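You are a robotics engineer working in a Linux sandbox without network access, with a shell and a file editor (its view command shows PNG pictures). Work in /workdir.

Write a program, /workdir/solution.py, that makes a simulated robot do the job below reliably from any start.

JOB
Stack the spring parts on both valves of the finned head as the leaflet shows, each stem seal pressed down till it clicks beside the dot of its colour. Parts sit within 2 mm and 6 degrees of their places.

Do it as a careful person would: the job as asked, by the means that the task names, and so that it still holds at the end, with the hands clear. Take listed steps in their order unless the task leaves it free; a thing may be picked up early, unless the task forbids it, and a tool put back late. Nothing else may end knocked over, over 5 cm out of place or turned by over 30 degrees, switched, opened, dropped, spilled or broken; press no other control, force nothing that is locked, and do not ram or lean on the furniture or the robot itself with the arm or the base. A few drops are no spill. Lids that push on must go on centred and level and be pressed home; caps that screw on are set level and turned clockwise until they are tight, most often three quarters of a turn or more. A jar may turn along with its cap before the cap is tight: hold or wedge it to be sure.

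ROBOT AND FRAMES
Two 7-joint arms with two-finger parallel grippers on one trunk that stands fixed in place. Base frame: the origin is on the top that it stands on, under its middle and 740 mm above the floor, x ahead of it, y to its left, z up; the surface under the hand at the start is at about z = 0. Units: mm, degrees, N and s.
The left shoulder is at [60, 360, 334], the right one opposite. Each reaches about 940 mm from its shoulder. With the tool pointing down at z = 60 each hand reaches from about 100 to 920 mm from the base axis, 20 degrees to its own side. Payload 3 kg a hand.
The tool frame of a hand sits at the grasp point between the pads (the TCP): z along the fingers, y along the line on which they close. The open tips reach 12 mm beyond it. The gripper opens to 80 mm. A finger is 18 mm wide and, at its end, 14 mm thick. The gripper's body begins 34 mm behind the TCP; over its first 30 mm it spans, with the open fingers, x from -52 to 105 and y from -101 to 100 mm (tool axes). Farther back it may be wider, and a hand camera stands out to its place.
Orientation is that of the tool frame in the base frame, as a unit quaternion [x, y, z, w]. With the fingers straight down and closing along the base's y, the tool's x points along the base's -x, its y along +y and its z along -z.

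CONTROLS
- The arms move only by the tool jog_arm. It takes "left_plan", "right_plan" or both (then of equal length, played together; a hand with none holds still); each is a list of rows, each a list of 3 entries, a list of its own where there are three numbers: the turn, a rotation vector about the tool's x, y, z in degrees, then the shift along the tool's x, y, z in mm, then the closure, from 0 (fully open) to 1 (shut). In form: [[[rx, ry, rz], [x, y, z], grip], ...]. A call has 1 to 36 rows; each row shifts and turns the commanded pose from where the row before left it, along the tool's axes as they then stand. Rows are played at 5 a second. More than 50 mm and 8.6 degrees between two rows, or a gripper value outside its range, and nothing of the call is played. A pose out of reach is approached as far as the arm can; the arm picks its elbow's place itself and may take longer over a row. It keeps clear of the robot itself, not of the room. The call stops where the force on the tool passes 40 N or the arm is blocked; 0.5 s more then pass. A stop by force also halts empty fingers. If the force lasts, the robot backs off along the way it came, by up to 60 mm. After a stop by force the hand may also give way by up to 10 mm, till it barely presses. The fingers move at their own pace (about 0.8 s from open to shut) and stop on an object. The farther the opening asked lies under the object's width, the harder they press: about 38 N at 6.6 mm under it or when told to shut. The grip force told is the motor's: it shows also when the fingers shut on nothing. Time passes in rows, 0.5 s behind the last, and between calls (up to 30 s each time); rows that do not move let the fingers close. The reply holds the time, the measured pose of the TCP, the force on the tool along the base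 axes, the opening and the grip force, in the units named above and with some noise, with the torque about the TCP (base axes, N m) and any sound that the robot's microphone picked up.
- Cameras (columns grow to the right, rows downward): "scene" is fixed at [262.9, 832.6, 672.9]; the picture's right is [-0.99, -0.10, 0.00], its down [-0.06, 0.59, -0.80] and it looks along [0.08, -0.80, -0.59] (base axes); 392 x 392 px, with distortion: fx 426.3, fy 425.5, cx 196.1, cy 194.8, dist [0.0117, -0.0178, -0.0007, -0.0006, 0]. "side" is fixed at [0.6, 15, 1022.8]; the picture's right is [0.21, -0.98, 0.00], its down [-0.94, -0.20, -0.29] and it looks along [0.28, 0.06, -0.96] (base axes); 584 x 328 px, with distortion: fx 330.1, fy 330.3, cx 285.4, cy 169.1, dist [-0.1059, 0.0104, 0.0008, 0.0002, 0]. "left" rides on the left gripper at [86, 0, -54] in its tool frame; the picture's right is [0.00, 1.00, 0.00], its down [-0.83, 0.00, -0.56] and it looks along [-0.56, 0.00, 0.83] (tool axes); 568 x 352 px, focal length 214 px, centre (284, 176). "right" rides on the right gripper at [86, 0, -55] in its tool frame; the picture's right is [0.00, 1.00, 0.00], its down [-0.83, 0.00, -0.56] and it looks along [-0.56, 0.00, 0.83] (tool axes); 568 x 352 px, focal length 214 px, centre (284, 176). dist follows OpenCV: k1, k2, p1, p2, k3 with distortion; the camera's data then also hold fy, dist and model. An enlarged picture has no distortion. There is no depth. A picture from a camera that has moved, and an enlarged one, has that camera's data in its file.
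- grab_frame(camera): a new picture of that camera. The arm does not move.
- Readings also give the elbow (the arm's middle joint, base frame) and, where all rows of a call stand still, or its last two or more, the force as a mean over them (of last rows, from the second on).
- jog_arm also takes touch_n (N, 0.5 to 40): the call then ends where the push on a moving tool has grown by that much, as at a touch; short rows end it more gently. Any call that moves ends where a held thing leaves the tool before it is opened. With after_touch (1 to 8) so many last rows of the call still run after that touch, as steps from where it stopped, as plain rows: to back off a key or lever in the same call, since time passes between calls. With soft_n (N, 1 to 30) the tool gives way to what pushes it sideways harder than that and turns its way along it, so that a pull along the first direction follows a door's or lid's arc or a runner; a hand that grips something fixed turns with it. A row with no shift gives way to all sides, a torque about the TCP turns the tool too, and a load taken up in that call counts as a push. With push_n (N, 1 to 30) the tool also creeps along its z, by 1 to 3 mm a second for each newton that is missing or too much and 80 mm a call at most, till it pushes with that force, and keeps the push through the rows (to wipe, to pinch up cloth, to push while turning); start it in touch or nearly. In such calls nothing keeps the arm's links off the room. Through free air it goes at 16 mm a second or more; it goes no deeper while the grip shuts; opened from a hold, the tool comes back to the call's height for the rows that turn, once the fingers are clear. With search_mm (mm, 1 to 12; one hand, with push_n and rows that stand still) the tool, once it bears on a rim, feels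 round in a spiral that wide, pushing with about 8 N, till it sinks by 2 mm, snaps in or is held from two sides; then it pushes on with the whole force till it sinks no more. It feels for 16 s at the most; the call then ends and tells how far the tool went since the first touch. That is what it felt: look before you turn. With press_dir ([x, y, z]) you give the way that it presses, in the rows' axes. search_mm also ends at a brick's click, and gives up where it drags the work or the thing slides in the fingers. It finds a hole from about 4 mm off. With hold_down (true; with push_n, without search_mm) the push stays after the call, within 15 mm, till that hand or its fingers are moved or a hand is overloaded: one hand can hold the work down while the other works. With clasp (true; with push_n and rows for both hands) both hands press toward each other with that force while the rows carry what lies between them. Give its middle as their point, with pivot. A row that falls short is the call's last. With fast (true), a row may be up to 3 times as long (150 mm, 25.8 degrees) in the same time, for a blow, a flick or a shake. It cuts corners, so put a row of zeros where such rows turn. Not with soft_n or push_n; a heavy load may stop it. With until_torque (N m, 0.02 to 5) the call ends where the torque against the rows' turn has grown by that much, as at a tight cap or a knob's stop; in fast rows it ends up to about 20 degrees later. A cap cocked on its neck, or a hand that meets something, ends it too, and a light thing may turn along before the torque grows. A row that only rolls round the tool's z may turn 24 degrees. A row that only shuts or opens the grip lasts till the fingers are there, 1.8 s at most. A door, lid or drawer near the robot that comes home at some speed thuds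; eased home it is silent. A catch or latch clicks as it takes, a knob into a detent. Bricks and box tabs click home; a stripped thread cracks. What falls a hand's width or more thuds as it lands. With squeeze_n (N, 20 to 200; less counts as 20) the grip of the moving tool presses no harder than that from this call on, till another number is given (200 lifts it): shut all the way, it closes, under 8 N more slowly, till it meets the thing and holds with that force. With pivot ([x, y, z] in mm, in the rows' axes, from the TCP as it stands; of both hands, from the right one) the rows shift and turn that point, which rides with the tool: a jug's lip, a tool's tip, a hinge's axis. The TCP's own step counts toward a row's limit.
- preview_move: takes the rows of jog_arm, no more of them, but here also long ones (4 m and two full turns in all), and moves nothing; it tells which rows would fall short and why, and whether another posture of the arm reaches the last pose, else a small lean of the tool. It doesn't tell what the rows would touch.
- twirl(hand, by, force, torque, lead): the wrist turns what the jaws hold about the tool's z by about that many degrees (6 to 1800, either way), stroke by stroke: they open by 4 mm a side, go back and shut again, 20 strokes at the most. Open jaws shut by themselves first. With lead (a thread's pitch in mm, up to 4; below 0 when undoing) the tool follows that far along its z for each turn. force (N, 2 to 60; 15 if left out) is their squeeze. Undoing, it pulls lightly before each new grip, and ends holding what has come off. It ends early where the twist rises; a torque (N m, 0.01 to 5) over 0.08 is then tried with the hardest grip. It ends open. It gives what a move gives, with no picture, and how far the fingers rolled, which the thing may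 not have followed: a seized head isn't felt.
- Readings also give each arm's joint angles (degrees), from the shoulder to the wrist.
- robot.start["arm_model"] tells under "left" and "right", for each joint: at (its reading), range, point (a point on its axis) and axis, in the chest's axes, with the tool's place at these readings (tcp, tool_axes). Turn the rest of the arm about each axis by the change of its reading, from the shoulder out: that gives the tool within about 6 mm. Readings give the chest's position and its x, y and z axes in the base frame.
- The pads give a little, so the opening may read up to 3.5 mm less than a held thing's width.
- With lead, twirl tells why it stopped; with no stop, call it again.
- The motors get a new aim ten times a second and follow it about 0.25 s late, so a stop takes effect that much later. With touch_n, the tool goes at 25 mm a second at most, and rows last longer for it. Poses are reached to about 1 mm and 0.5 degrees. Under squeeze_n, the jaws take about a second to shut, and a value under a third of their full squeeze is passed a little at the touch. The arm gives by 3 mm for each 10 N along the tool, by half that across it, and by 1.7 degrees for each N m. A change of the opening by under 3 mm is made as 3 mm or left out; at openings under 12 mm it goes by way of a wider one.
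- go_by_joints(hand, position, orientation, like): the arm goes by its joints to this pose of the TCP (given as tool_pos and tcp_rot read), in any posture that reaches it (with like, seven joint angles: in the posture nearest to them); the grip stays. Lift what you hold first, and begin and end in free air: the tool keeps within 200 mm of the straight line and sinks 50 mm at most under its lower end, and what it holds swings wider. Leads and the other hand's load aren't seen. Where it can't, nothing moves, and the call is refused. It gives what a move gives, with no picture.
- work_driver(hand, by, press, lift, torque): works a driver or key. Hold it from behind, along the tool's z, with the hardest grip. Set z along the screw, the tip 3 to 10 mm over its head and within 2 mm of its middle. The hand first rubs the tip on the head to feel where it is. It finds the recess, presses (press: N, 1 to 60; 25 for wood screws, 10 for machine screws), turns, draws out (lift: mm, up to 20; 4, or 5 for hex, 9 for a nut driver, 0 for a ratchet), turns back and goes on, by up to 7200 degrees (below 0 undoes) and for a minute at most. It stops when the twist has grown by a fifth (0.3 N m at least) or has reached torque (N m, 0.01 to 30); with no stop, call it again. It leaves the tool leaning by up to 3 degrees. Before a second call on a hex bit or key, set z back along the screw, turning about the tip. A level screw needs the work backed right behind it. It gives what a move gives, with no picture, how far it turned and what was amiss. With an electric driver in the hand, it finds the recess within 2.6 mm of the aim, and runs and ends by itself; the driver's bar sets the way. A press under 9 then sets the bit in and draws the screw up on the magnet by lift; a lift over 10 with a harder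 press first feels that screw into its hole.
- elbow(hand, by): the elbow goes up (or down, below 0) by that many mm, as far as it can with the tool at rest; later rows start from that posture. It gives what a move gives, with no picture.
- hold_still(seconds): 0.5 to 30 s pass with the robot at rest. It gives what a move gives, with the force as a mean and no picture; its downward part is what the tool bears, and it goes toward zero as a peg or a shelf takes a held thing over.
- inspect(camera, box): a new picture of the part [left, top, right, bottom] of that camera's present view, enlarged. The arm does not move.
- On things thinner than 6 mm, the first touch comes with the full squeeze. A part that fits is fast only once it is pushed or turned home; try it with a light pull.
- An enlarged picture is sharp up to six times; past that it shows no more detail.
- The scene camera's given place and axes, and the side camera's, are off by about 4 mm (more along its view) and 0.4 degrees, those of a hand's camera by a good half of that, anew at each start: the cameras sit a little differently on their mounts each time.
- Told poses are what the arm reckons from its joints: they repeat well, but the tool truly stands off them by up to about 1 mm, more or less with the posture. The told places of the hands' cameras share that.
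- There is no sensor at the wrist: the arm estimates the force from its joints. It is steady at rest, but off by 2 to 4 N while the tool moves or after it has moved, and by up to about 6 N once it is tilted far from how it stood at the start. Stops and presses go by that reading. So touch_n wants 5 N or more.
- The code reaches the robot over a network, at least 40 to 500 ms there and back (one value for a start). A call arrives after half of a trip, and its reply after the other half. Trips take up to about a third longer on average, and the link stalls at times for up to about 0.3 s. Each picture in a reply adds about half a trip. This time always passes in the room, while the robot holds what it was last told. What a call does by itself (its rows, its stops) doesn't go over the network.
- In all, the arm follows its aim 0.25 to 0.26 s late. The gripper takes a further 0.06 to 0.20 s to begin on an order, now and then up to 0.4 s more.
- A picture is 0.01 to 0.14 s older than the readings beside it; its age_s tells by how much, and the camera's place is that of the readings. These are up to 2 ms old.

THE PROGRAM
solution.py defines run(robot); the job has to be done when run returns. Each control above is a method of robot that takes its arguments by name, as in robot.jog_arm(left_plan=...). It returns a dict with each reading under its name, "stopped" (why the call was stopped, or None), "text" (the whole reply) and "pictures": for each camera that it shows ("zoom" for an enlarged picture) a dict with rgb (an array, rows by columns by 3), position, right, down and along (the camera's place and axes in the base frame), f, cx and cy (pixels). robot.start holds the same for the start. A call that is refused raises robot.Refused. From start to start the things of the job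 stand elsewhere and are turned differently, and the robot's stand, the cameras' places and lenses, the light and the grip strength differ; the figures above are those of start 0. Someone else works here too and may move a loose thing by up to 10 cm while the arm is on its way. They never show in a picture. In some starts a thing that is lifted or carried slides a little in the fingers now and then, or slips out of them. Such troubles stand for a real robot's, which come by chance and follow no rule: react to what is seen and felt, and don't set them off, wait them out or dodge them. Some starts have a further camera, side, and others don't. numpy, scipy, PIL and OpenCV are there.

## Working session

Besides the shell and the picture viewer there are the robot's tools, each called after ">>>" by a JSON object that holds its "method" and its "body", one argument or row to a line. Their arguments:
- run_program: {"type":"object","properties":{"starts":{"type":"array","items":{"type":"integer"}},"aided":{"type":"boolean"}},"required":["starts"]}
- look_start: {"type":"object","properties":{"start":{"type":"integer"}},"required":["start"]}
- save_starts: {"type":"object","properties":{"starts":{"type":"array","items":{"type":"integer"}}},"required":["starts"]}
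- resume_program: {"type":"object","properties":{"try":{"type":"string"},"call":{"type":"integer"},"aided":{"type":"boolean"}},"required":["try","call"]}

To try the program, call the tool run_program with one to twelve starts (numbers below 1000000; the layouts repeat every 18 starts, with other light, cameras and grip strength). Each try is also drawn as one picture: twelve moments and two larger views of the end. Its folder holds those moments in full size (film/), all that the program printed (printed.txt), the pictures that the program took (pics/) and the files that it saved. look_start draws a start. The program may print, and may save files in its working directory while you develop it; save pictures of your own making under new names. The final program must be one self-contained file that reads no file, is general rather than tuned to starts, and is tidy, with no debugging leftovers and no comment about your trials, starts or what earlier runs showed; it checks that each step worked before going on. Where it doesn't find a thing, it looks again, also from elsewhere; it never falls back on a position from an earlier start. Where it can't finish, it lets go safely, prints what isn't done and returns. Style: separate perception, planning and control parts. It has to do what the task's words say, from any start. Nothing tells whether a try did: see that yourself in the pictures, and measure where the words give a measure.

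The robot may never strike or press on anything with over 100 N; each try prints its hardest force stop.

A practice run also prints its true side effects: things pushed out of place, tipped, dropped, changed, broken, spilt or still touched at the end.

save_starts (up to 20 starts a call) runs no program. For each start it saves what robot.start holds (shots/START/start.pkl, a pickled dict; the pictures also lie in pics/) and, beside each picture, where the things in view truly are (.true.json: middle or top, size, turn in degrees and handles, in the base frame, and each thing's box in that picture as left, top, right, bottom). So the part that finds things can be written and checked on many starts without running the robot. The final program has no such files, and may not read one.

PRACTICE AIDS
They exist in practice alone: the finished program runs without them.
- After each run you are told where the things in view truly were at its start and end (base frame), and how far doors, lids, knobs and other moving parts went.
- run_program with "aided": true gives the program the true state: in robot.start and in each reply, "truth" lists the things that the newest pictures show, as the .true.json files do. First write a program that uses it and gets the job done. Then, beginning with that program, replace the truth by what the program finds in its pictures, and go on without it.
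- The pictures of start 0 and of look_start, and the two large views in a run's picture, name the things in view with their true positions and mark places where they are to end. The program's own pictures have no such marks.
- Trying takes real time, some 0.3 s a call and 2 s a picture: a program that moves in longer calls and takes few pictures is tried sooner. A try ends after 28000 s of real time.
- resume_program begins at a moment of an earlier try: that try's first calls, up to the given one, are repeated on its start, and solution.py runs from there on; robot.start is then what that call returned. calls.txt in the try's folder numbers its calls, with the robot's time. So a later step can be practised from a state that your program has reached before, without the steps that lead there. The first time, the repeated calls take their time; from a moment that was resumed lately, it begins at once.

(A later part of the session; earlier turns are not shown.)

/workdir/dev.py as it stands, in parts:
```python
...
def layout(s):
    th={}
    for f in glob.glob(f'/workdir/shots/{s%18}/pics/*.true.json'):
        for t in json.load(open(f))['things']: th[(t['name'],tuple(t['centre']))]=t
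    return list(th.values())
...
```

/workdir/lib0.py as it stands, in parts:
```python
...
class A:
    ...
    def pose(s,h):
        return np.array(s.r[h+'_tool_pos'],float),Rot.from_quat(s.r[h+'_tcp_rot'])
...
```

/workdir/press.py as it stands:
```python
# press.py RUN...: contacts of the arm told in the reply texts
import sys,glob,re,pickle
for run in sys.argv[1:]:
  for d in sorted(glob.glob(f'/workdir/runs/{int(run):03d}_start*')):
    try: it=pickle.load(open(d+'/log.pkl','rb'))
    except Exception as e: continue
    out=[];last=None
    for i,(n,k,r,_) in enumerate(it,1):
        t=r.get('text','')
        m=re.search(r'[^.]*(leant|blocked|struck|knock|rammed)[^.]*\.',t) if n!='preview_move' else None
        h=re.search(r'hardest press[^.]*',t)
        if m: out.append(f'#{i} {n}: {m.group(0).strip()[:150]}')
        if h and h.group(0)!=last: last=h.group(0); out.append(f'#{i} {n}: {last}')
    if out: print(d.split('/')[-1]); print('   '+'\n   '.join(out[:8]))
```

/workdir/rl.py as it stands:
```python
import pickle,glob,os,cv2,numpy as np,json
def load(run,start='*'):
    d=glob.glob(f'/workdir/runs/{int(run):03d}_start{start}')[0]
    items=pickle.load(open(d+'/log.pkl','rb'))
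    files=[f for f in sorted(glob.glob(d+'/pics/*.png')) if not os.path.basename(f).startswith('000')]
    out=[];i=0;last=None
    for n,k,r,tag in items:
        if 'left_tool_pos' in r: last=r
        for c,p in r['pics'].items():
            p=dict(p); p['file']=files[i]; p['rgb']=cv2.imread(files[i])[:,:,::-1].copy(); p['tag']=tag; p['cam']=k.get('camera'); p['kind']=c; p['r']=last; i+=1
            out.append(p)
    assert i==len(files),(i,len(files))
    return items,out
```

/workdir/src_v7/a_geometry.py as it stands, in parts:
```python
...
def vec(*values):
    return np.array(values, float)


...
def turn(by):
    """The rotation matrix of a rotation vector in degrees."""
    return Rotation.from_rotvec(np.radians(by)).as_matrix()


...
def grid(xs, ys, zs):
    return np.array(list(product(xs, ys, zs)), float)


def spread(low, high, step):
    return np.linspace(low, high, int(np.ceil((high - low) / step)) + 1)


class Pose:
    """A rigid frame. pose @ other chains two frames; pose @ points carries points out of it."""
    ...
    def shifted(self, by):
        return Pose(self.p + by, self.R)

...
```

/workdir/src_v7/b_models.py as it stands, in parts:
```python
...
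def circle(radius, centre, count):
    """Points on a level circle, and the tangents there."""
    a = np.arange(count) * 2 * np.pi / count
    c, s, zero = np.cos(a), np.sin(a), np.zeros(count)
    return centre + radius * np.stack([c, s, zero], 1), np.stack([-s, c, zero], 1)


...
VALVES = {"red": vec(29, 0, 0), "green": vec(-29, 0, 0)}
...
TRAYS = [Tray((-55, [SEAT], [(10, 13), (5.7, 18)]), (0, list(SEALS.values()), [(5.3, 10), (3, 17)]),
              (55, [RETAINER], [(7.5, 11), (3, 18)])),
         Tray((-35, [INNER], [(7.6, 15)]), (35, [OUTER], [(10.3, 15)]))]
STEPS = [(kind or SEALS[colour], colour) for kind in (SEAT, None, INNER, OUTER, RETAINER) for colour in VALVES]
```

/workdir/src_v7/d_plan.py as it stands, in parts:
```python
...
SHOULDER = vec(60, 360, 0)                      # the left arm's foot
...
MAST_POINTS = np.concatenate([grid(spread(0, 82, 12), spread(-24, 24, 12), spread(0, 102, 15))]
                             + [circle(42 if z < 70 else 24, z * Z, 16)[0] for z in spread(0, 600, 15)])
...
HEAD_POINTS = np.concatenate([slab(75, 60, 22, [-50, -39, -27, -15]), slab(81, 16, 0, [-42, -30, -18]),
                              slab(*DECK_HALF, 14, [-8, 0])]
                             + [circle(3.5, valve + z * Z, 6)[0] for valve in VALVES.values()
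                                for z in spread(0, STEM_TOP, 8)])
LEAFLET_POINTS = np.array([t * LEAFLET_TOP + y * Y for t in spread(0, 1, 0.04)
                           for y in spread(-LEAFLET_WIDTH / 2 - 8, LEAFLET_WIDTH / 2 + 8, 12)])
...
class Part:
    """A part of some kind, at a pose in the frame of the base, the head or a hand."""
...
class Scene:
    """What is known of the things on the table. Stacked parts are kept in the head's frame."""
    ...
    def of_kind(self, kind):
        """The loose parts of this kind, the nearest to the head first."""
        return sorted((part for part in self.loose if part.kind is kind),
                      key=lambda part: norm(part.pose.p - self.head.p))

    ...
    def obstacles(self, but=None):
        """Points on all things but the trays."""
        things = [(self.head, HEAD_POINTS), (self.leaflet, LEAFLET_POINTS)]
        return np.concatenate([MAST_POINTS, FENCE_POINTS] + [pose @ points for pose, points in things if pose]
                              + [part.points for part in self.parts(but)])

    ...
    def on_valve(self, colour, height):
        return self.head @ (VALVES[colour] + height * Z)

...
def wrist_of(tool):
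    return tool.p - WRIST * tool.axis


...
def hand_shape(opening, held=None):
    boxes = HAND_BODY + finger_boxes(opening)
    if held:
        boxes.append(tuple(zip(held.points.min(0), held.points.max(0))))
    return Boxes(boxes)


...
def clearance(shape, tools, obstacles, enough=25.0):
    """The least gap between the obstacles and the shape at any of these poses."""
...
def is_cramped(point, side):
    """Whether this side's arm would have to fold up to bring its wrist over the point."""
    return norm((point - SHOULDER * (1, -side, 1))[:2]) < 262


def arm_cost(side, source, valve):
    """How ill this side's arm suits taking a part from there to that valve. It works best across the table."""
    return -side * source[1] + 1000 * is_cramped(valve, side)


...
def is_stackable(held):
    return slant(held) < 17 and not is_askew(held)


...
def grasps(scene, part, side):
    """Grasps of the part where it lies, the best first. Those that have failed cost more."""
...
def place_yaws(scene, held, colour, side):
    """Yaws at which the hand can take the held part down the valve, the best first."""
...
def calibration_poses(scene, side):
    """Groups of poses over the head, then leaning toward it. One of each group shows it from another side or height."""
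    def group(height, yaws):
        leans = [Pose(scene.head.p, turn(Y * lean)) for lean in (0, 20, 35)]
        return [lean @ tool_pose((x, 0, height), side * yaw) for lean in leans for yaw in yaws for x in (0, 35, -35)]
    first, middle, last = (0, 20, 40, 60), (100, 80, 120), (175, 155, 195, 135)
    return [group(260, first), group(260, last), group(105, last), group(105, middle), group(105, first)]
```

```bash
cd /workdir && ls *.py | tr '\n' ' '; echo; cat t_mc2.py; ls shots | head -3; grep -h "isn't where\|head.*moved" runs/0[2-6]*/printed.txt | sort | uniq -c
```

```text
_all.py calls.py chk.py dd.py dev.py ed.py elb.py fk.py geo.py js.py jt.py lib0.py mont.py out.py pic.py press.py rl.py solution.py st.py t_a.py t_ba.py t_ba2.py t_c.py t_ch.py t_d.py t_drop.py t_e.py t_e0.py t_f.py t_g.py t_g2.py t_g3.py t_h.py t_head.py t_high.py t_i.py t_i2.py t_inv.py t_k.py t_k2.py t_l.py t_list.py t_m.py t_m2.py t_m3.py t_m4.py t_m5.py t_mc.py t_mc2.py t_meet.py t_mont.py t_n.py t_o.py t_p.py t_q.py t_reach.py t_roll.py t_s.py t_sec.py t_side.py t_side2.py t_slips.py t_t.py t_tab.py t_v.py t_w.py t_w2.py t_x.py 
from dev import *
import time,sys
from multiprocessing import Pool
K={k.name:k for k,_ in STEPS}
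def scene(s,k):
    L=layout(s); sc=Scene(); g=lambda n:[t for t in L if t['name']==n]
    if not all(g(n) for n in ('finned head','seal tray','spring tray','spring leaflet')): return None
    t=g('finned head')[0]; sc.head=Pose((*t['centre'][:2],58),turn(Z*t['yaw']))
    t=g('spring leaflet')[0]; R=turn(Z*(t['yaw']+90)); sc.leaflet=Pose(vec(*t['centre'][:2],0)-R@X*95,R)
    for tr,nm,f in ((TRAYS[0],'seal tray',180),(TRAYS[1],'spring tray',0)):
        t=g(nm)[0]; sc.trays[tr]=Pose((*t['centre'][:2],0),turn(Z*(t['yaw']+f)))
    order=[kk for kk,_ in STEPS]; mine=[]
    for tr,P in sc.trays.items():
        for j,(slot,ks) in enumerate(tr.slots):
            kk=ks[j%len(ks)]; p=Part(kk,Pose(P@(slot+Z*kk.stock_z)))
            if kk is k and not mine: mine.append(p)
            elif order.index(kk)>=order.index(k): sc.loose.append(p)
    return sc,mine[0].pose.p
def one(i):
    rng=np.random.default_rng(i); k=[SEAT,SEALS['red'],INNER,OUTER,RETAINER][i%5]
    while True:
        x=scene(int(rng.integers(18)),k)
        if not x: continue
        sc,p0=x; sh=k.shape
        p=p0+(sc.head.p-p0)*rng.uniform(0,1.1)+rng.normal(0,30,3)
        lean=rng.choice([0,0,180] if sh.is_flat else [0,90,90,90] if sh.reversible else [0,180,90,113])
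        R=turn(Z*rng.uniform(0,360))@turn(Y*lean); p[2]=0
        part=Part(k,Pose(p,R)); gr=sc.ground(part.points)
        if np.ptp(gr)>0: continue
        low=(part.pose@np.concatenate([circle(r,z*Z,16)[0] for r,z in sh.section]) if hasattr(sh,'section') else part.points)[:,2].min()
        part=Part(k,Pose(p+Z*(gr[0]-low),R)); q=part.pose.inv()@np.concatenate([sc.obstacles(),sc.tray_points(),sc.head@slab(75,60,22,[-56])])
        if np.any((np.hypot(q[:,0],q[:,1])<sh.radius+1)&(np.abs(q[:,2])<sh.height/2+1)): continue
        h=sc.head.inv()@part.pose.p
        if abs(h[0])<75 and abs(h[1])<60 or abs(h[0])>150 or abs(h[1])>135: continue
        tp=sc.tray_points()
        if np.linalg.norm((tp-part.pose.p)[:,:2],axis=1).min()<min(sh.radius,sh.height/2 if lean%180 else 99): continue
        break
    sc.loose.append(part); out=[]
    for rolls in ((0,),(0,12,-12)):
        ROLLS[:]=rolls; t=time.time(); g=grasps(sc,part,1)
        hh=g and g[0].held
        out+=['NONE' if not g else ('EDGE' if abs(hh.pose.p[0])>9 else 'askew') if is_askew(hh) else 'stack' if is_stackable(hh) else 'pass' if is_passable(hh) else 'down',len(g),round(time.time()-t,1)]
    return (i,k.name[-8:],lean,'tray' if gr[0] else 'table',h[:2].round(),*out)
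ROLLS=[0]
_ga=grip_attitudes
def ga(pose,side):
    for R in _ga(pose,side):
        for roll in ROLLS: yield R@turn(X*roll)
grasps.__globals__['grip_attitudes']=ga
if __name__=='__main__':
    import collections
    with Pool(2) as p: R=p.map(one,range(int(sys.argv[1])))
    print(collections.Counter((r[5],r[8]) for r in R))
    print(np.mean([r[7] for r in R]),np.mean([r[10] for r in R]),max(r[10] for r in R))
    for r in R:
        if r[5] in('NONE','EDGE') or r[5]!=r[8]: print(*r)
0
1
10
      1 Looking again: the green stem seal isn't where it was
      8 Looking again: the head isn't where it was
      5 Looking again: the inner spring isn't where it was
      1 Looking again: the red stem seal isn't where it was
      4 Looking again: the spring retainer isn't where it was
      9 Looking again: the spring seat isn't where it was
```

```bash
cd /workdir && ls runs/058_start143; nproc; cat > t_mc3.py <<'EOF'
from dev import *
import time,sys
from multiprocessing import Pool
from scipy.spatial import cKDTree
def base(s):
    L=layout(s); sc=Scene(); g=lambda n:[t for t in L if t['name']==n]
    if not all(g(n) for n in ('finned head','seal tray','spring tray','spring leaflet')): return None
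    t=g('finned head')[0]; sc.head=Pose((*t['centre'][:2],58),turn(Z*t['yaw']))
    t=g('spring leaflet')[0]; R=turn(Z*(t['yaw']+90)); sc.leaflet=Pose(vec(*t['centre'][:2],0)-R@X*95,R)
    for tr,nm,f in ((TRAYS[0],'seal tray',180),(TRAYS[1],'spring tray',0)):
        t=g(nm)[0]; sc.trays[tr]=Pose((*t['centre'][:2],0),turn(Z*(t['yaw']+f)))
    return sc
def foot(sc):
    tp=grid(spread(-90,90,10),spread(-65,65,10),[0])
    return {'head':(sc.head@HEAD_POINTS)[:,:2],TRAYS[0]:(sc.trays[TRAYS[0]]@tp)[:,:2],TRAYS[1]:(sc.trays[TRAYS[1]]@tp)[:,:2],
      'leaf':(sc.leaflet@LEAFLET_POINTS)[:,:2],'mast':MAST_POINTS[:,:2],'feet':np.concatenate([circle(85,SHOULDER*(1,s,1),30)[0] for s in(1,-1)])[:,:2]}
def one(i):
    rng=np.random.default_rng(i); which=['head','head',TRAYS[0],TRAYS[1]][i%4]
    while True:
        s=int(rng.integers(18)); sc=base(s)
        if not sc: continue
        d=turn(Z*rng.uniform(0,360))@X*rng.uniform(40,100)
        if which=='head': sc.head=sc.head.shifted(d)
        else: sc.trays[which]=sc.trays[which].shifted(d)
        F=foot(sc); gap=min(cKDTree(v).query(F[which])[0].min() for k,v in F.items() if k is not which)
        if gap>12: break
    for tr,P in sc.trays.items():
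        for j,(slot,ks) in enumerate(tr.slots):
            kk=ks[j%len(ks)]; sc.loose.append(Part(kk,Pose(P@(slot+Z*kk.stock_z))))
    notes=[]
    for side in (1,-1):
        ok=sum(any(not is_cramped(wrist_of(p),side) and clearance(hand_shape(80),[p],sc.obstacles())>15 for p in g) for g in calibration_poses(sc,side))
        if ok<5: notes.append(f'cal{side}:{ok}')
    for kind,col in STEPS:
        valve=sc.on_valve(col,0); done=None
        for part in sc.of_kind(kind):
            for side in sorted((1,-1),key=lambda s:arm_cost(s,part.pose.p,valve)):
                g=grasps(sc,part,side)
                if g: done=part,side,g; break
            if done: break
        if not done: notes.append('NOGRASP '+kind.name); sc.loose.remove(sc.of_kind(kind)[0]); continue
        part,side,g=done; h=g[0].held; sc.loose.remove(part)
        if not is_stackable(h): notes.append('detour '+kind.name)
        elif not place_yaws(sc,h,col,side): notes.append('NOPLACE '+kind.name)
        if is_cramped(part.pose.p,side): notes.append('cramped src '+kind.name)
        sc.stacked.append(Part(kind,Pose(VALVES[col]+kind.place*Z)))
    return i,s,'head' if which=='head' else 'tray%d'%TRAYS.index(which),sc.head.p[:2].round(),d[:2].round(),round(gap),notes
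if __name__=='__main__':
    with Pool(2) as p: R=p.map(one,range(int(sys.argv[1])))
    for r in R:
        if r[-1]: print(*r)
    print(len(R),sum(bool(r[-1]) for r in R))
EOF
time timeout 560 python t_mc3.py 160
```

```text
calls.txt
film
film.png
fits.pkl
log.pkl
pics
printed.txt
solution.py
trace.txt
2
real	9m20.018s
user	0m0.729s
sys	0m0.145s
```

```bash
cd /workdir && pkill -f t_mc3; sed -i 's/    with Pool(2) as p: R=p.map(one,range(int(sys.argv\[1\])))/    p=Pool(2); R=p.imap(one,range(int(sys.argv[1])))/; s/        if r\[-1\]: print(\*r)/        print(*r,flush=True)/; /print(len(R),sum/d' t_mc3.py && time timeout 500 python t_mc3.py 100 > mc3.txt; wc -l mc3.txt; grep -v "\[\]$" mc3.txt | cut -c1-250
```

```text
39 mc3.txt
real	8m20.011s
user	0m0.840s
sys	0m0.189s
```

>>> {"method": "run_program", "body": {
  "starts": [212,213,214,215,216,217,218,219,220,221,222,223]
}}

```text
start 212: the program ran to its end; ended at 579 s after 458 calls; force stops 0; side effects: none; picture: runs/061_start212/film.png
truly, at the start (base frame, mm): finned head middle [185.0, 61.0, 54.0], turned 74.0 degrees; spring seat middle [227.0, 206.0, 16.0], turned -91.0 degrees; inner spring middle [232.0, -202.0, 23.0], turned -59.0 degrees; outer spring middle [267.0, -262.0, 25.0], turned -59.0 degrees; spring retainer middle [230.0, 316.0, 16.0], turned -91.0 degrees; spring seat middle [283.0, 205.0, 16.0], turned -91.0 degrees; inner spring middle [280.0, -174.0, 23.0], turned -59.0 degrees; outer spring middle [315.0, -234.0, 25.0], turned -59.0 degrees; spring retainer middle [286.0, 315.0, 16.0], turned -91.0 degrees; green stem seal middle [229.0, 261.0, 11.0], turned -91.0 degrees; red stem seal middle [285.0, 260.0, 11.0], turned -91.0 degrees; spring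 leaflet middle [515.0, 98.0, 133.0], turned -87.0 degrees; seal tray middle [257.0, 261.0, 9.0], turned -91.0 degrees; spring tray middle [273.0, -218.0, 8.0], turned -59.0 degrees
truly, at the end (base frame, mm): finned head middle [185.0, 61.0, 54.0], turned 74.0 degrees; spring seat middle [193.0, 89.0, 61.0], turned 163.0 degrees; inner spring middle [178.0, 32.0, 81.0], turned -32.0 degrees; outer spring middle [178.0, 33.0, 81.0], turned -14.0 degrees; spring retainer middle [193.0, 89.0, 99.0], turned -89.0 degrees; spring seat middle [178.0, 33.0, 61.0], turned -61.0 degrees; inner spring middle [193.0, 89.0, 81.0], turned -59.0 degrees; outer spring middle [193.0, 89.0, 81.0], turned -29.0 degrees; spring retainer middle [177.0, 33.0, 99.0], turned -84.0 degrees; green stem seal middle [177.0, 33.0, 71.0], turned -91.0 degrees; red stem seal middle [193.0, 89.0, 71.0], turned -30.0 degrees; spring leaflet middle [515.0, 98.0, 133.0], turned -87.0 degrees; spring tray middle [273.0, -218.0, 8.0], turned -59.0 degrees; seal tray middle [257.0, 261.0, 9.0], turned -91.0 degrees
Looking again: the red stem seal slipped out of the fingers

start 213: the program ran to its end; ended at 506 s after 399 calls; force stops 0; side effects: none; picture: runs/061_start213/film.png
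truly, at the start (base frame, mm): finned head middle [330.0, -39.0, 54.0], turned -175.0 degrees; spring seat middle [283.0, 98.0, 16.0], turned -81.0 degrees; inner spring middle [284.0, -268.0, 23.0], turned -78.0 degrees; outer spring middle [299.0, -336.0, 25.0], turned -78.0 degrees; spring retainer middle [267.0, 207.0, 16.0], turned -81.0 degrees; spring seat middle [339.0, 106.0, 16.0], turned -81.0 degrees; inner spring middle [338.0, -256.0, 23.0], turned -78.0 degrees; outer spring middle [353.0, -324.0, 25.0], turned -78.0 degrees; spring retainer middle [322.0, 215.0, 16.0], turned -81.0 degrees; green stem seal middle [275.0, 152.0, 11.0], turned -81.0 degrees; red stem seal middle [330.0, 161.0, 11.0], turned -81.0 degrees; spring leaflet middle [539.0, -66.0, 133.0], turned -93.0 degrees; spring tray middle [319.0, -296.0, 8.0], turned -78.0 degrees; seal tray middle [303.0, 157.0, 9.0], turned -81.0 degrees
truly, at the end (base frame, mm): finned head middle [330.0, -39.0, 54.0], turned -174.0 degrees; spring seat middle [301.0, -41.0, 61.0], turned -81.0 degrees; inner spring middle [360.0, -36.0, 81.0], turned -107.0 degrees; outer spring middle [359.0, -35.0, 81.0], turned -107.0 degrees; spring retainer middle [301.0, -41.0, 99.0], turned -77.0 degrees; spring seat middle [359.0, -36.0, 61.0], turned -80.0 degrees; inner spring middle [301.0, -42.0, 81.0], turned -46.0 degrees; outer spring middle [301.0, -41.0, 81.0], turned -77.0 degrees; spring retainer middle [359.0, -36.0, 99.0], turned -81.0 degrees; green stem seal middle [359.0, -36.0, 71.0], turned -80.0 degrees; red stem seal middle [301.0, -42.0, 71.0], turned -81.0 degrees; spring leaflet middle [539.0, -66.0, 133.0], turned -93.0 degrees; seal tray middle [302.0, 156.0, 9.0], turned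 -81.0 degrees

start 214: the program ran to its end; ended at 484 s after 401 calls; force stops 0; side effects: none; picture: runs/061_start214/film.png
truly, at the start (base frame, mm): finned head middle [335.0, -38.0, 54.0], turned -170.0 degrees; spring seat middle [278.0, 148.0, 16.0], turned -80.0 degrees; inner spring middle [275.0, -236.0, 23.0], turned -69.0 degrees; outer spring middle [300.0, -301.0, 25.0], turned -69.0 degrees; spring retainer middle [258.0, 256.0, 16.0], turned -80.0 degrees; spring seat middle [333.0, 158.0, 16.0], turned -80.0 degrees; inner spring middle [327.0, -215.0, 23.0], turned -69.0 degrees; outer spring middle [352.0, -280.0, 25.0], turned -69.0 degrees; spring retainer middle [313.0, 266.0, 16.0], turned -80.0 degrees; green stem seal middle [268.0, 202.0, 11.0], turned -80.0 degrees; red stem seal middle [323.0, 212.0, 11.0], turned -80.0 degrees; spring leaflet middle [572.0, 51.0, 133.0], turned -89.0 degrees; seal tray middle [296.0, 207.0, 9.0], turned -80.0 degrees
truly, at the end (base frame, mm): finned head middle [335.0, -38.0, 54.0], turned -170.0 degrees; spring seat middle [306.0, -43.0, 61.0], turned -79.0 degrees; inner spring middle [363.0, -33.0, 81.0], turned -38.0 degrees; outer spring middle [363.0, -32.0, 81.0], turned -113.0 degrees; spring retainer middle [306.0, -43.0, 99.0], turned -76.0 degrees; spring seat middle [363.0, -32.0, 61.0], turned -78.0 degrees; inner spring middle [306.0, -43.0, 81.0], turned -38.0 degrees; outer spring middle [306.0, -43.0, 81.0], turned 6.0 degrees; spring retainer middle [363.0, -32.0, 99.0], turned -78.0 degrees; green stem seal middle [363.0, -32.0, 71.0], turned -82.0 degrees; red stem seal middle [306.0, -43.0, 71.0], turned -76.0 degrees; spring leaflet middle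 [572.0, 51.0, 133.0], turned -89.0 degrees; seal tray middle [295.0, 208.0, 9.0], turned -80.0 degrees; spring tray middle [313.0, -258.0, 8.0], turned -68.0 degrees

start 215: the program ran to its end; ended at 599 s after 480 calls; force stops 1, the hardest at 40 N; side effects: none; picture: runs/061_start215/film.png
truly, at the start (base frame, mm): finned head middle [263.0, -110.0, 54.0], turned 152.0 degrees; spring seat middle [222.0, 55.0, 16.0], turned -90.0 degrees; inner spring middle [238.0, -325.0, 23.0], turned -68.0 degrees; outer spring middle [264.0, -390.0, 25.0], turned -68.0 degrees; spring retainer middle [222.0, 165.0, 16.0], turned -90.0 degrees; spring seat middle [278.0, 55.0, 16.0], turned -90.0 degrees; inner spring middle [290.0, -304.0, 23.0], turned -68.0 degrees; outer spring middle [316.0, -369.0, 25.0], turned -68.0 degrees; spring retainer middle [278.0, 165.0, 16.0], turned -90.0 degrees; spring leaflet middle [495.0, -97.0, 133.0], turned -87.0 degrees; spring tray middle [277.0, -347.0, 8.0], turned -68.0 degrees; seal tray middle [250.0, 110.0, 9.0], turned -90.0 degrees
truly, at the end (base frame, mm): finned head middle [262.0, -110.0, 54.0], turned 152.0 degrees; spring seat middle [287.0, -124.0, 61.0], turned -106.0 degrees; inner spring middle [287.0, -125.0, 81.0], turned -76.0 degrees; outer spring middle [287.0, -124.0, 81.0], turned -23.0 degrees; spring retainer middle [287.0, -124.0, 99.0], turned -98.0 degrees; spring seat middle [236.0, -97.0, 61.0], turned -105.0 degrees; inner spring middle [236.0, -96.0, 81.0], turned -69.0 degrees; outer spring middle [236.0, -97.0, 81.0], turned -99.0 degrees; spring retainer middle [236.0, -97.0, 99.0], turned -89.0 degrees; green stem seal middle [287.0, -124.0,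 71.0], turned -105.0 degrees; red stem seal middle [236.0, -97.0, 71.0], turned -105.0 degrees; spring leaflet middle [495.0, -97.0, 133.0], turned -87.0 degrees; seal tray middle [249.0, 109.0, 9.0], turned -90.0 degrees
Looking again: the inner spring slipped out of the fingers

start 216: the program ran to its end; ended at 516 s after 415 calls; force stops 0; side effects: none; picture: runs/061_start216/film.png
truly, at the start (base frame, mm): finned head middle [193.0, 26.0, 54.0], turned 162.0 degrees; spring seat middle [222.0, 205.0, 16.0], turned -90.0 degrees; inner spring middle [229.0, -141.0, 23.0], turned -98.0 degrees; outer spring middle [220.0, -210.0, 25.0], turned -98.0 degrees; spring retainer middle [222.0, 315.0, 16.0], turned -90.0 degrees; spring seat middle [278.0, 205.0, 16.0], turned -90.0 degrees; inner spring middle [285.0, -149.0, 23.0], turned -98.0 degrees; outer spring middle [275.0, -218.0, 25.0], turned -98.0 degrees; spring retainer middle [278.0, 315.0, 16.0], turned -90.0 degrees; green stem seal middle [222.0, 260.0, 11.0], turned -90.0 degrees; red stem seal middle [278.0, 260.0, 11.0], turned -90.0 degrees; spring leaflet middle [516.0, 94.0, 133.0], turned -73.0 degrees; seal tray middle [250.0, 260.0, 9.0], turned -90.0 degrees
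truly, at the end (base frame, mm): finned head middle [192.0, 26.0, 54.0], turned 162.0 degrees; spring seat middle [165.0, 34.0, 61.0], turned -105.0 degrees; inner spring middle [165.0, 34.0, 81.0], turned -67.0 degrees; outer spring middle [165.0, 35.0, 81.0], turned -37.0 degrees; spring retainer middle [165.0, 35.0, 99.0], turned -67.0 degrees; spring seat middle [219.0, 17.0, 61.0], turned -105.0 degrees; inner spring middle [219.0, 17.0, 81.0], turned -68.0 degrees; outer spring middle [219.0, 16.0, 81.0], turned -143.0 degrees; spring retainer middle [219.0, 17.0, 99.0], turned -90.0 degrees; green stem seal middle [220.0, 17.0, 71.0], turned -91.0 degrees; red stem seal middle [164.0, 34.0, 71.0], turned -90.0 degrees; spring leaflet middle [516.0, 94.0, 133.0], turned -73.0 degrees; spring tray middle [252.0, -179.0, 8.0], turned -98.0 degrees; seal tray middle [250.0, 260.0, 9.0], turned -90.0 degrees

start 217: the program ran to its end; ended at 509 s after 405 calls; force stops 0; side effects: none; picture: runs/061_start217/film.png
truly, at the start (base frame, mm): finned head middle [283.0, -3.0, 54.0], turned 54.0 degrees; spring seat middle [272.0, 155.0, 16.0], turned -90.0 degrees; inner spring middle [259.0, -225.0, 23.0], turned -93.0 degrees; outer spring middle [255.0, -295.0, 25.0], turned -93.0 degrees; spring retainer middle [272.0, 265.0, 16.0], turned -90.0 degrees; spring seat middle [328.0, 155.0, 16.0], turned -90.0 degrees; inner spring middle [315.0, -228.0, 23.0], turned -93.0 degrees; outer spring middle [311.0, -298.0, 25.0], turned -93.0 degrees; spring retainer middle [328.0, 265.0, 16.0], turned -90.0 degrees; green stem seal middle [272.0, 210.0, 11.0], turned -90.0 degrees; red stem seal middle [328.0, 210.0, 11.0], turned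 -90.0 degrees; spring leaflet middle [556.0, -33.0, 133.0], turned -75.0 degrees; seal tray middle [300.0, 210.0, 9.0], turned -90.0 degrees; spring tray middle [285.0, -262.0, 8.0], turned -93.0 degrees
truly, at the end (base frame, mm): finned head middle [282.0, -3.0, 54.0], turned 54.0 degrees; spring seat middle [300.0, 20.0, 61.0], turned -30.0 degrees; inner spring middle [299.0, 20.0, 81.0], turned -92.0 degrees; outer spring middle [299.0, 20.0, 81.0], turned -61.0 degrees; spring retainer middle [300.0, 20.0, 99.0], turned -93.0 degrees; spring seat middle [265.0, -27.0, 61.0], turned -15.0 degrees; inner spring middle [265.0, -27.0, 81.0], turned -63.0 degrees; outer spring middle [265.0, -27.0, 81.0], turned -63.0 degrees; spring retainer middle [265.0, -27.0, 99.0], turned -91.0 degrees; green stem seal middle [266.0, -27.0, 71.0], turned -75.0 degrees; red stem seal middle [299.0, 20.0, 71.0], turned -91.0 degrees; spring leaflet middle [556.0, -33.0, 133.0], turned -75.0 degrees; seal tray middle [299.0, 209.0, 9.0], turned -90.0 degrees; spring tray middle [285.0, -262.0, 8.0], turned -93.0 degrees

start 218: the program ran to its end; ended at 803 s after 583 calls; force stops 0; side effects: none; picture: runs/061_start218/film.png
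truly, at the start (base frame, mm): finned head middle [314.0, 0.0, 54.0], turned -151.0 degrees; spring seat middle [272.0, 155.0, 16.0], turned -90.0 degrees; inner spring middle [270.0, -237.0, 23.0], turned -80.0 degrees; outer spring middle [282.0, -306.0, 25.0], turned -80.0 degrees; spring retainer middle [272.0, 265.0, 16.0], turned -90.0 degrees; spring seat middle [328.0, 155.0, 16.0], turned -90.0 degrees; inner spring middle [325.0, -227.0, 23.0], turned -80.0 degrees; outer spring middle [337.0, -296.0, 25.0], turned -80.0 degrees; spring retainer middle [328.0, 265.0, 16.0], turned -90.0 degrees; green stem seal middle [272.0, 210.0, 11.0], turned -90.0 degrees; red stem seal middle [328.0, 210.0, 11.0], turned -90.0 degrees; spring leaflet middle [548.0, -49.0, 133.0], turned -88.0 degrees; seal tray middle [300.0, 210.0, 9.0], turned -90.0 degrees; spring tray middle [304.0, -267.0, 8.0], turned -80.0 degrees
truly, at the end (base frame, mm): finned head middle [313.0, 0.0, 54.0], turned -151.0 degrees; spring seat middle [339.0, 14.0, 61.0], turned -121.0 degrees; inner spring middle [339.0, 14.0, 81.0], turned -110.0 degrees; outer spring middle [339.0, 14.0, 81.0], turned -123.0 degrees; spring retainer middle [288.0, -14.0, 99.0], turned -90.0 degrees; spring seat middle [288.0, -14.0, 61.0], turned -60.0 degrees; inner spring middle [288.0, -14.0, 81.0], turned -97.0 degrees; outer spring middle [288.0, -14.0, 81.0], turned -79.0 degrees; spring retainer middle [339.0, 14.0, 99.0], turned 66.0 degrees; green stem seal middle [339.0, 14.0, 71.0], turned -78.0 degrees; red stem seal middle [288.0, -14.0, 71.0], turned -76.0 degrees; spring leaflet middle [548.0, -49.0, 133.0], turned -88.0 degrees; seal tray middle [301.0, 211.0, 9.0], turned -90.0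 degrees; spring tray middle [304.0, -266.0, 8.0], turned -80.0 degrees
Looking again: the spring seat slipped out of the fingers
Looking again: the spring retainer slipped out of the fingers
Looking again: the spring retainer slipped out of the fingers

start 219: the program ran to its end; ended at 513 s after 418 calls; force stops 0; side effects: none; picture: runs/061_start219/film.png
truly, at the start (base frame, mm): finned head middle [321.0, -95.0, 54.0], turned -22.0 degrees; spring seat middle [276.0, 55.0, 16.0], turned -87.0 degrees; inner spring middle [270.0, -305.0, 23.0], turned -76.0 degrees; outer spring middle [287.0, -373.0, 25.0], turned -76.0 degrees; spring retainer middle [271.0, 165.0, 16.0], turned -87.0 degrees; spring seat middle [332.0, 58.0, 16.0], turned -87.0 degrees; inner spring middle [325.0, -291.0, 23.0], turned -76.0 degrees; outer spring middle [342.0, -359.0, 25.0], turned -76.0 degrees; spring retainer middle [327.0, 167.0, 16.0], turned -87.0 degrees; green stem seal middle [273.0, 110.0, 11.0], turned -87.0 degrees; red stem seal middle [329.0, 112.0, 11.0], turned -87.0 degrees; spring leaflet middle [561.0, -68.0, 133.0], turned -80.0 degrees; seal tray middle [301.0, 111.0, 9.0], turned -87.0 degrees; spring tray middle [306.0, -332.0, 8.0], turned -76.0 degrees
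truly, at the end (base frame, mm): finned head middle [366.0, -64.0, 54.0], turned -23.0 degrees; spring seat middle [339.0, -53.0, 61.0], turned -147.0 degrees; inner spring middle [339.0, -53.0, 81.0], turned -76.0 degrees; outer spring middle [339.0, -52.0, 81.0], turned -76.0 degrees; spring retainer middle [339.0, -53.0, 99.0], turned -87.0 degrees; spring seat middle [392.0, -76.0, 61.0], turned -132.0 degrees; inner spring middle [393.0, -76.0, 81.0], turned -76.0 degrees; outer spring middle [392.0, -75.0, 81.0], turned -76.0 degrees; spring retainer middle [392.0, -75.0, 99.0], turned -87.0 degrees; green stem seal middle [339.0, -53.0, 71.0], turned -85.0 degrees; red stem seal middle [392.0, -76.0, 71.0], turned -89.0 degrees; seal tray middle [301.0, 111.0, 9.0], turned -87.0 degrees; spring leaflet middle [561.0, -68.0, 133.0], turned -80.0 degrees
Looking again: the head isn't where it was

start 220: the program ran to its end; ended at 547 s after 403 calls; force stops 0; side effects: none; picture: runs/061_start220/film.png
truly, at the start (base frame, mm): finned head middle [261.0, -9.0, 54.0], turned -10.0 degrees; spring seat middle [272.0, 155.0, 16.0], turned -90.0 degrees; inner spring middle [284.0, -232.0, 23.0], turned -79.0 degrees; outer spring middle [297.0, -301.0, 25.0], turned -79.0 degrees; spring retainer middle [272.0, 265.0, 16.0], turned -90.0 degrees; spring seat middle [328.0, 155.0, 16.0], turned -90.0 degrees; inner spring middle [339.0, -221.0, 23.0], turned -79.0 degrees; outer spring middle [352.0, -290.0, 25.0], turned -79.0 degrees; spring retainer middle [328.0, 265.0, 16.0], turned -90.0 degrees; green stem seal middle [272.0, 210.0, 11.0], turned -90.0 degrees; red stem seal middle [328.0, 210.0, 11.0], turned -90.0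 degrees; spring leaflet middle [574.0, 79.0, 133.0], turned -87.0 degrees; spring tray middle [318.0, -261.0, 8.0], turned -79.0 degrees
truly, at the end (base frame, mm): finned head middle [263.0, -10.0, 54.0], turned -11.0 degrees; spring seat middle [291.0, -15.0, 61.0], turned -105.0 degrees; inner spring middle [291.0, -15.0, 81.0], turned -78.0 degrees; outer spring middle [292.0, -16.0, 81.0], turned -78.0 degrees; spring retainer middle [292.0, -15.0, 99.0], turned -75.0 degrees; spring seat middle [234.0, -5.0, 61.0], turned -135.0 degrees; inner spring middle [235.0, -5.0, 81.0], turned -78.0 degrees; outer spring middle [235.0, -5.0, 81.0], turned -78.0 degrees; spring retainer middle [235.0, -5.0, 99.0], turned -90.0 degrees; green stem seal middle [234.0, -5.0, 71.0], turned -89.0 degrees; red stem seal middle [291.0, -15.0, 71.0], turned -88.0 degrees; spring leaflet middle [574.0, 79.0, 133.0], turned -87.0 degrees; seal tray middle [300.0, 210.0, 9.0], turned -90.0 degrees; spring tray middle [318.0, -261.0, 8.0], turned -79.0 degrees

start 221: the program ran to its end; ended at 530 s after 413 calls; force stops 0; side effects: none; picture: runs/061_start221/film.png
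truly, at the start (base frame, mm): finned head middle [310.0, 2.0, 54.0], turned 107.0 degrees; spring seat middle [272.0, 155.0, 16.0], turned -90.0 degrees; inner spring middle [247.0, -188.0, 23.0], turned -87.0 degrees; outer spring middle [251.0, -258.0, 25.0], turned -87.0 degrees; spring retainer middle [272.0, 265.0, 16.0], turned -90.0 degrees; spring seat middle [328.0, 155.0, 16.0], turned -90.0 degrees; inner spring middle [303.0, -185.0, 23.0], turned -87.0 degrees; outer spring middle [307.0, -255.0, 25.0], turned -87.0 degrees; spring retainer middle [328.0, 265.0, 16.0], turned -90.0 degrees; green stem seal middle [272.0, 210.0, 11.0], turned -90.0 degrees; red stem seal middle [328.0, 210.0, 11.0], turned -90.0 degrees; spring leaflet middle [565.0, -86.0, 133.0], turned -92.0 degrees; seal tray middle [300.0, 210.0, 9.0], turned -90.0 degrees; spring tray middle [277.0, -222.0, 8.0], turned -87.0 degrees
truly, at the end (base frame, mm): finned head middle [310.0, 1.0, 54.0], turned 107.0 degrees; spring seat middle [318.0, -26.0, 61.0], turned -75.0 degrees; inner spring middle [318.0, -26.0, 81.0], turned -118.0 degrees; outer spring middle [318.0, -27.0, 81.0], turned -43.0 degrees; spring retainer middle [318.0, -26.0, 99.0], turned -90.0 degrees; spring seat middle [302.0, 30.0, 61.0], turned -149.0 degrees; inner spring middle [302.0, 29.0, 81.0], turned -87.0 degrees; outer spring middle [302.0, 30.0, 81.0], turned -118.0 degrees; spring retainer middle [302.0, 30.0, 99.0], turned -90.0 degrees; green stem seal middle [318.0, -26.0, 71.0], turned -91.0 degrees; red stem seal middle [302.0, 29.0, 71.0], turned -91.0 degrees; spring leaflet middle [565.0, -86.0, 133.0], turned -92.0 degrees; seal tray middle [300.0, 208.0, 9.0], turned -90.0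 degrees; spring tray middle [277.0, -222.0, 8.0], turned -87.0 degrees

start 222: the program ran to its end; ended at 584 s after 423 calls; force stops 0; side effects: none; picture: runs/061_start222/film.png
truly, at the start (base frame, mm): finned head middle [309.0, -42.0, 54.0], turned 90.0 degrees; spring seat middle [222.0, 105.0, 16.0], turned -90.0 degrees; inner spring middle [229.0, -308.0, 23.0], turned -55.0 degrees; outer spring middle [270.0, -365.0, 25.0], turned -55.0 degrees; spring retainer middle [222.0, 215.0, 16.0], turned -90.0 degrees; spring seat middle [278.0, 105.0, 16.0], turned -90.0 degrees; inner spring middle [275.0, -275.0, 23.0], turned -55.0 degrees; outer spring middle [315.0, -333.0, 25.0], turned -55.0 degrees; spring retainer middle [278.0, 215.0, 16.0], turned -90.0 degrees; green stem seal middle [222.0, 160.0, 11.0], turned -90.0 degrees; red stem seal middle [278.0, 160.0, 11.0], turned -90.0 degrees; spring leaflet middle [536.0, -36.0, 133.0], turned -100.0 degrees; seal tray middle [250.0, 160.0, 9.0], turned -90.0 degrees; spring tray middle [272.0, -320.0, 8.0], turned -55.0 degrees
truly, at the end (base frame, mm): finned head middle [308.0, -43.0, 54.0], turned 90.0 degrees; spring seat middle [308.0, -72.0, 61.0], turned -150.0 degrees; inner spring middle [308.0, -71.0, 81.0], turned -85.0 degrees; outer spring middle [307.0, -72.0, 81.0], turned -10.0 degrees; spring retainer middle [308.0, -71.0, 99.0], turned -91.0 degrees; spring seat middle [308.0, -14.0, 61.0], turned -120.0 degrees; inner spring middle [308.0, -13.0, 81.0], turned -55.0 degrees; outer spring middle [308.0, -14.0, 81.0], turned -85.0 degrees; spring retainer middle [308.0, -14.0, 99.0], turned -90.0 degrees; green stem seal middle [308.0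, -72.0, 71.0], turned -91.0 degrees; red stem seal middle [308.0, -14.0, 71.0], turned -94.0 degrees; spring leaflet middle [536.0, -36.0, 133.0], turned -100.0 degrees; seal tray middle [250.0, 160.0, 9.0], turned -90.0 degrees

start 223: the program ran to its end; ended at 541 s after 435 calls; force stops 1, the hardest at 41 N; side effects: none; picture: runs/061_start223/film.png
truly, at the start (base frame, mm): finned head middle [282.0, -105.0, 54.0], turned 3.0 degrees; spring seat middle [272.0, 55.0, 16.0], turned -90.0 degrees; inner spring middle [260.0, -275.0, 23.0], turned -94.0 degrees; outer spring middle [255.0, -344.0, 25.0], turned -94.0 degrees; spring retainer middle [272.0, 165.0, 16.0], turned -90.0 degrees; spring seat middle [328.0, 55.0, 16.0], turned -90.0 degrees; inner spring middle [316.0, -279.0, 23.0], turned -94.0 degrees; outer spring middle [311.0, -348.0, 25.0], turned -94.0 degrees; spring retainer middle [328.0, 165.0, 16.0], turned -90.0 degrees; green stem seal middle [272.0, 110.0, 11.0], turned -90.0 degrees; red stem seal middle [328.0, 110.0, 11.0], turned -90.0 degrees; spring leaflet middle [521.0, -174.0, 133.0], turned -83.0 degrees; spring tray middle [285.0, -311.0, 8.0], turned -94.0 degrees
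truly, at the end (base frame, mm): finned head middle [281.0, -105.0, 54.0], turned 3.0 degrees; spring seat middle [310.0, -103.0, 61.0], turned -90.0 degrees; inner spring middle [310.0, -104.0, 81.0], turned -95.0 degrees; outer spring middle [310.0, -104.0, 81.0], turned -95.0 degrees; spring retainer middle [310.0, -104.0, 99.0], turned -89.0 degrees; spring seat middle [252.0, -107.0, 61.0], turned -106.0 degrees; inner spring middle [252.0, -107.0, 81.0], turned -95.0 degrees; outer spring middle [252.0, -107.0, 81.0], turned -95.0 degrees; spring retainer middle [252.0, -107.0, 99.0], turned -90.0 degrees; green stem seal middle [252.0, -107.0, 71.0], turned -90.0 degrees; red stem seal middle [310.0, -104.0, 71.0], turned -91.0 degrees; seal tray middle [298.0, 109.0, 9.0], turned -90.0 degrees; spring leaflet middle [521.0, -174.0, 133.0], turned -83.0 degrees
```

```bash
cd /workdir; python press.py 061 | tail -5; grep -l "fell short\|UNWIND\|ESCAPE" runs/061_*/trace.txt; grep -h "search_mm" runs/061_*/trace.txt | cut -c1-170
```

```text
runs/061_start212/trace.txt
runs/061_start215/trace.txt
runs/061_start216/trace.txt
runs/061_start222/trace.txt
runs/061_start223/trace.txt
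    #236 right {'push_n': 8, 'search_mm': 2} [338.9, 14.3, 84.9] F [0.1, 1.5, 0.1] w 14.3 32.2  it sank and bears again, or is held from two sides; the comm
    #216 right {'push_n': 8, 'search_mm': 2} [339.5, -52.6, 85.2] F [-1.5, 0.1, 1.7] w 14.2 32.6  it sank and bears again, or is held from two sides; the comm
    #172 right {'push_n': 8, 'search_mm': 2} [289.6, -15.7, 85.3] F [-0.7, -0.6, 1.8] w 14.0 34.8  it sank and bears again, or is held from two sides; the comm
    #173 right {'push_n': 8, 'search_mm': 2} [310.6, -104.0, 85.6] F [0.6, 0.5, 1.7] w 14.4 25.8  it sank and bears again, or is held from two sides; the comm
```

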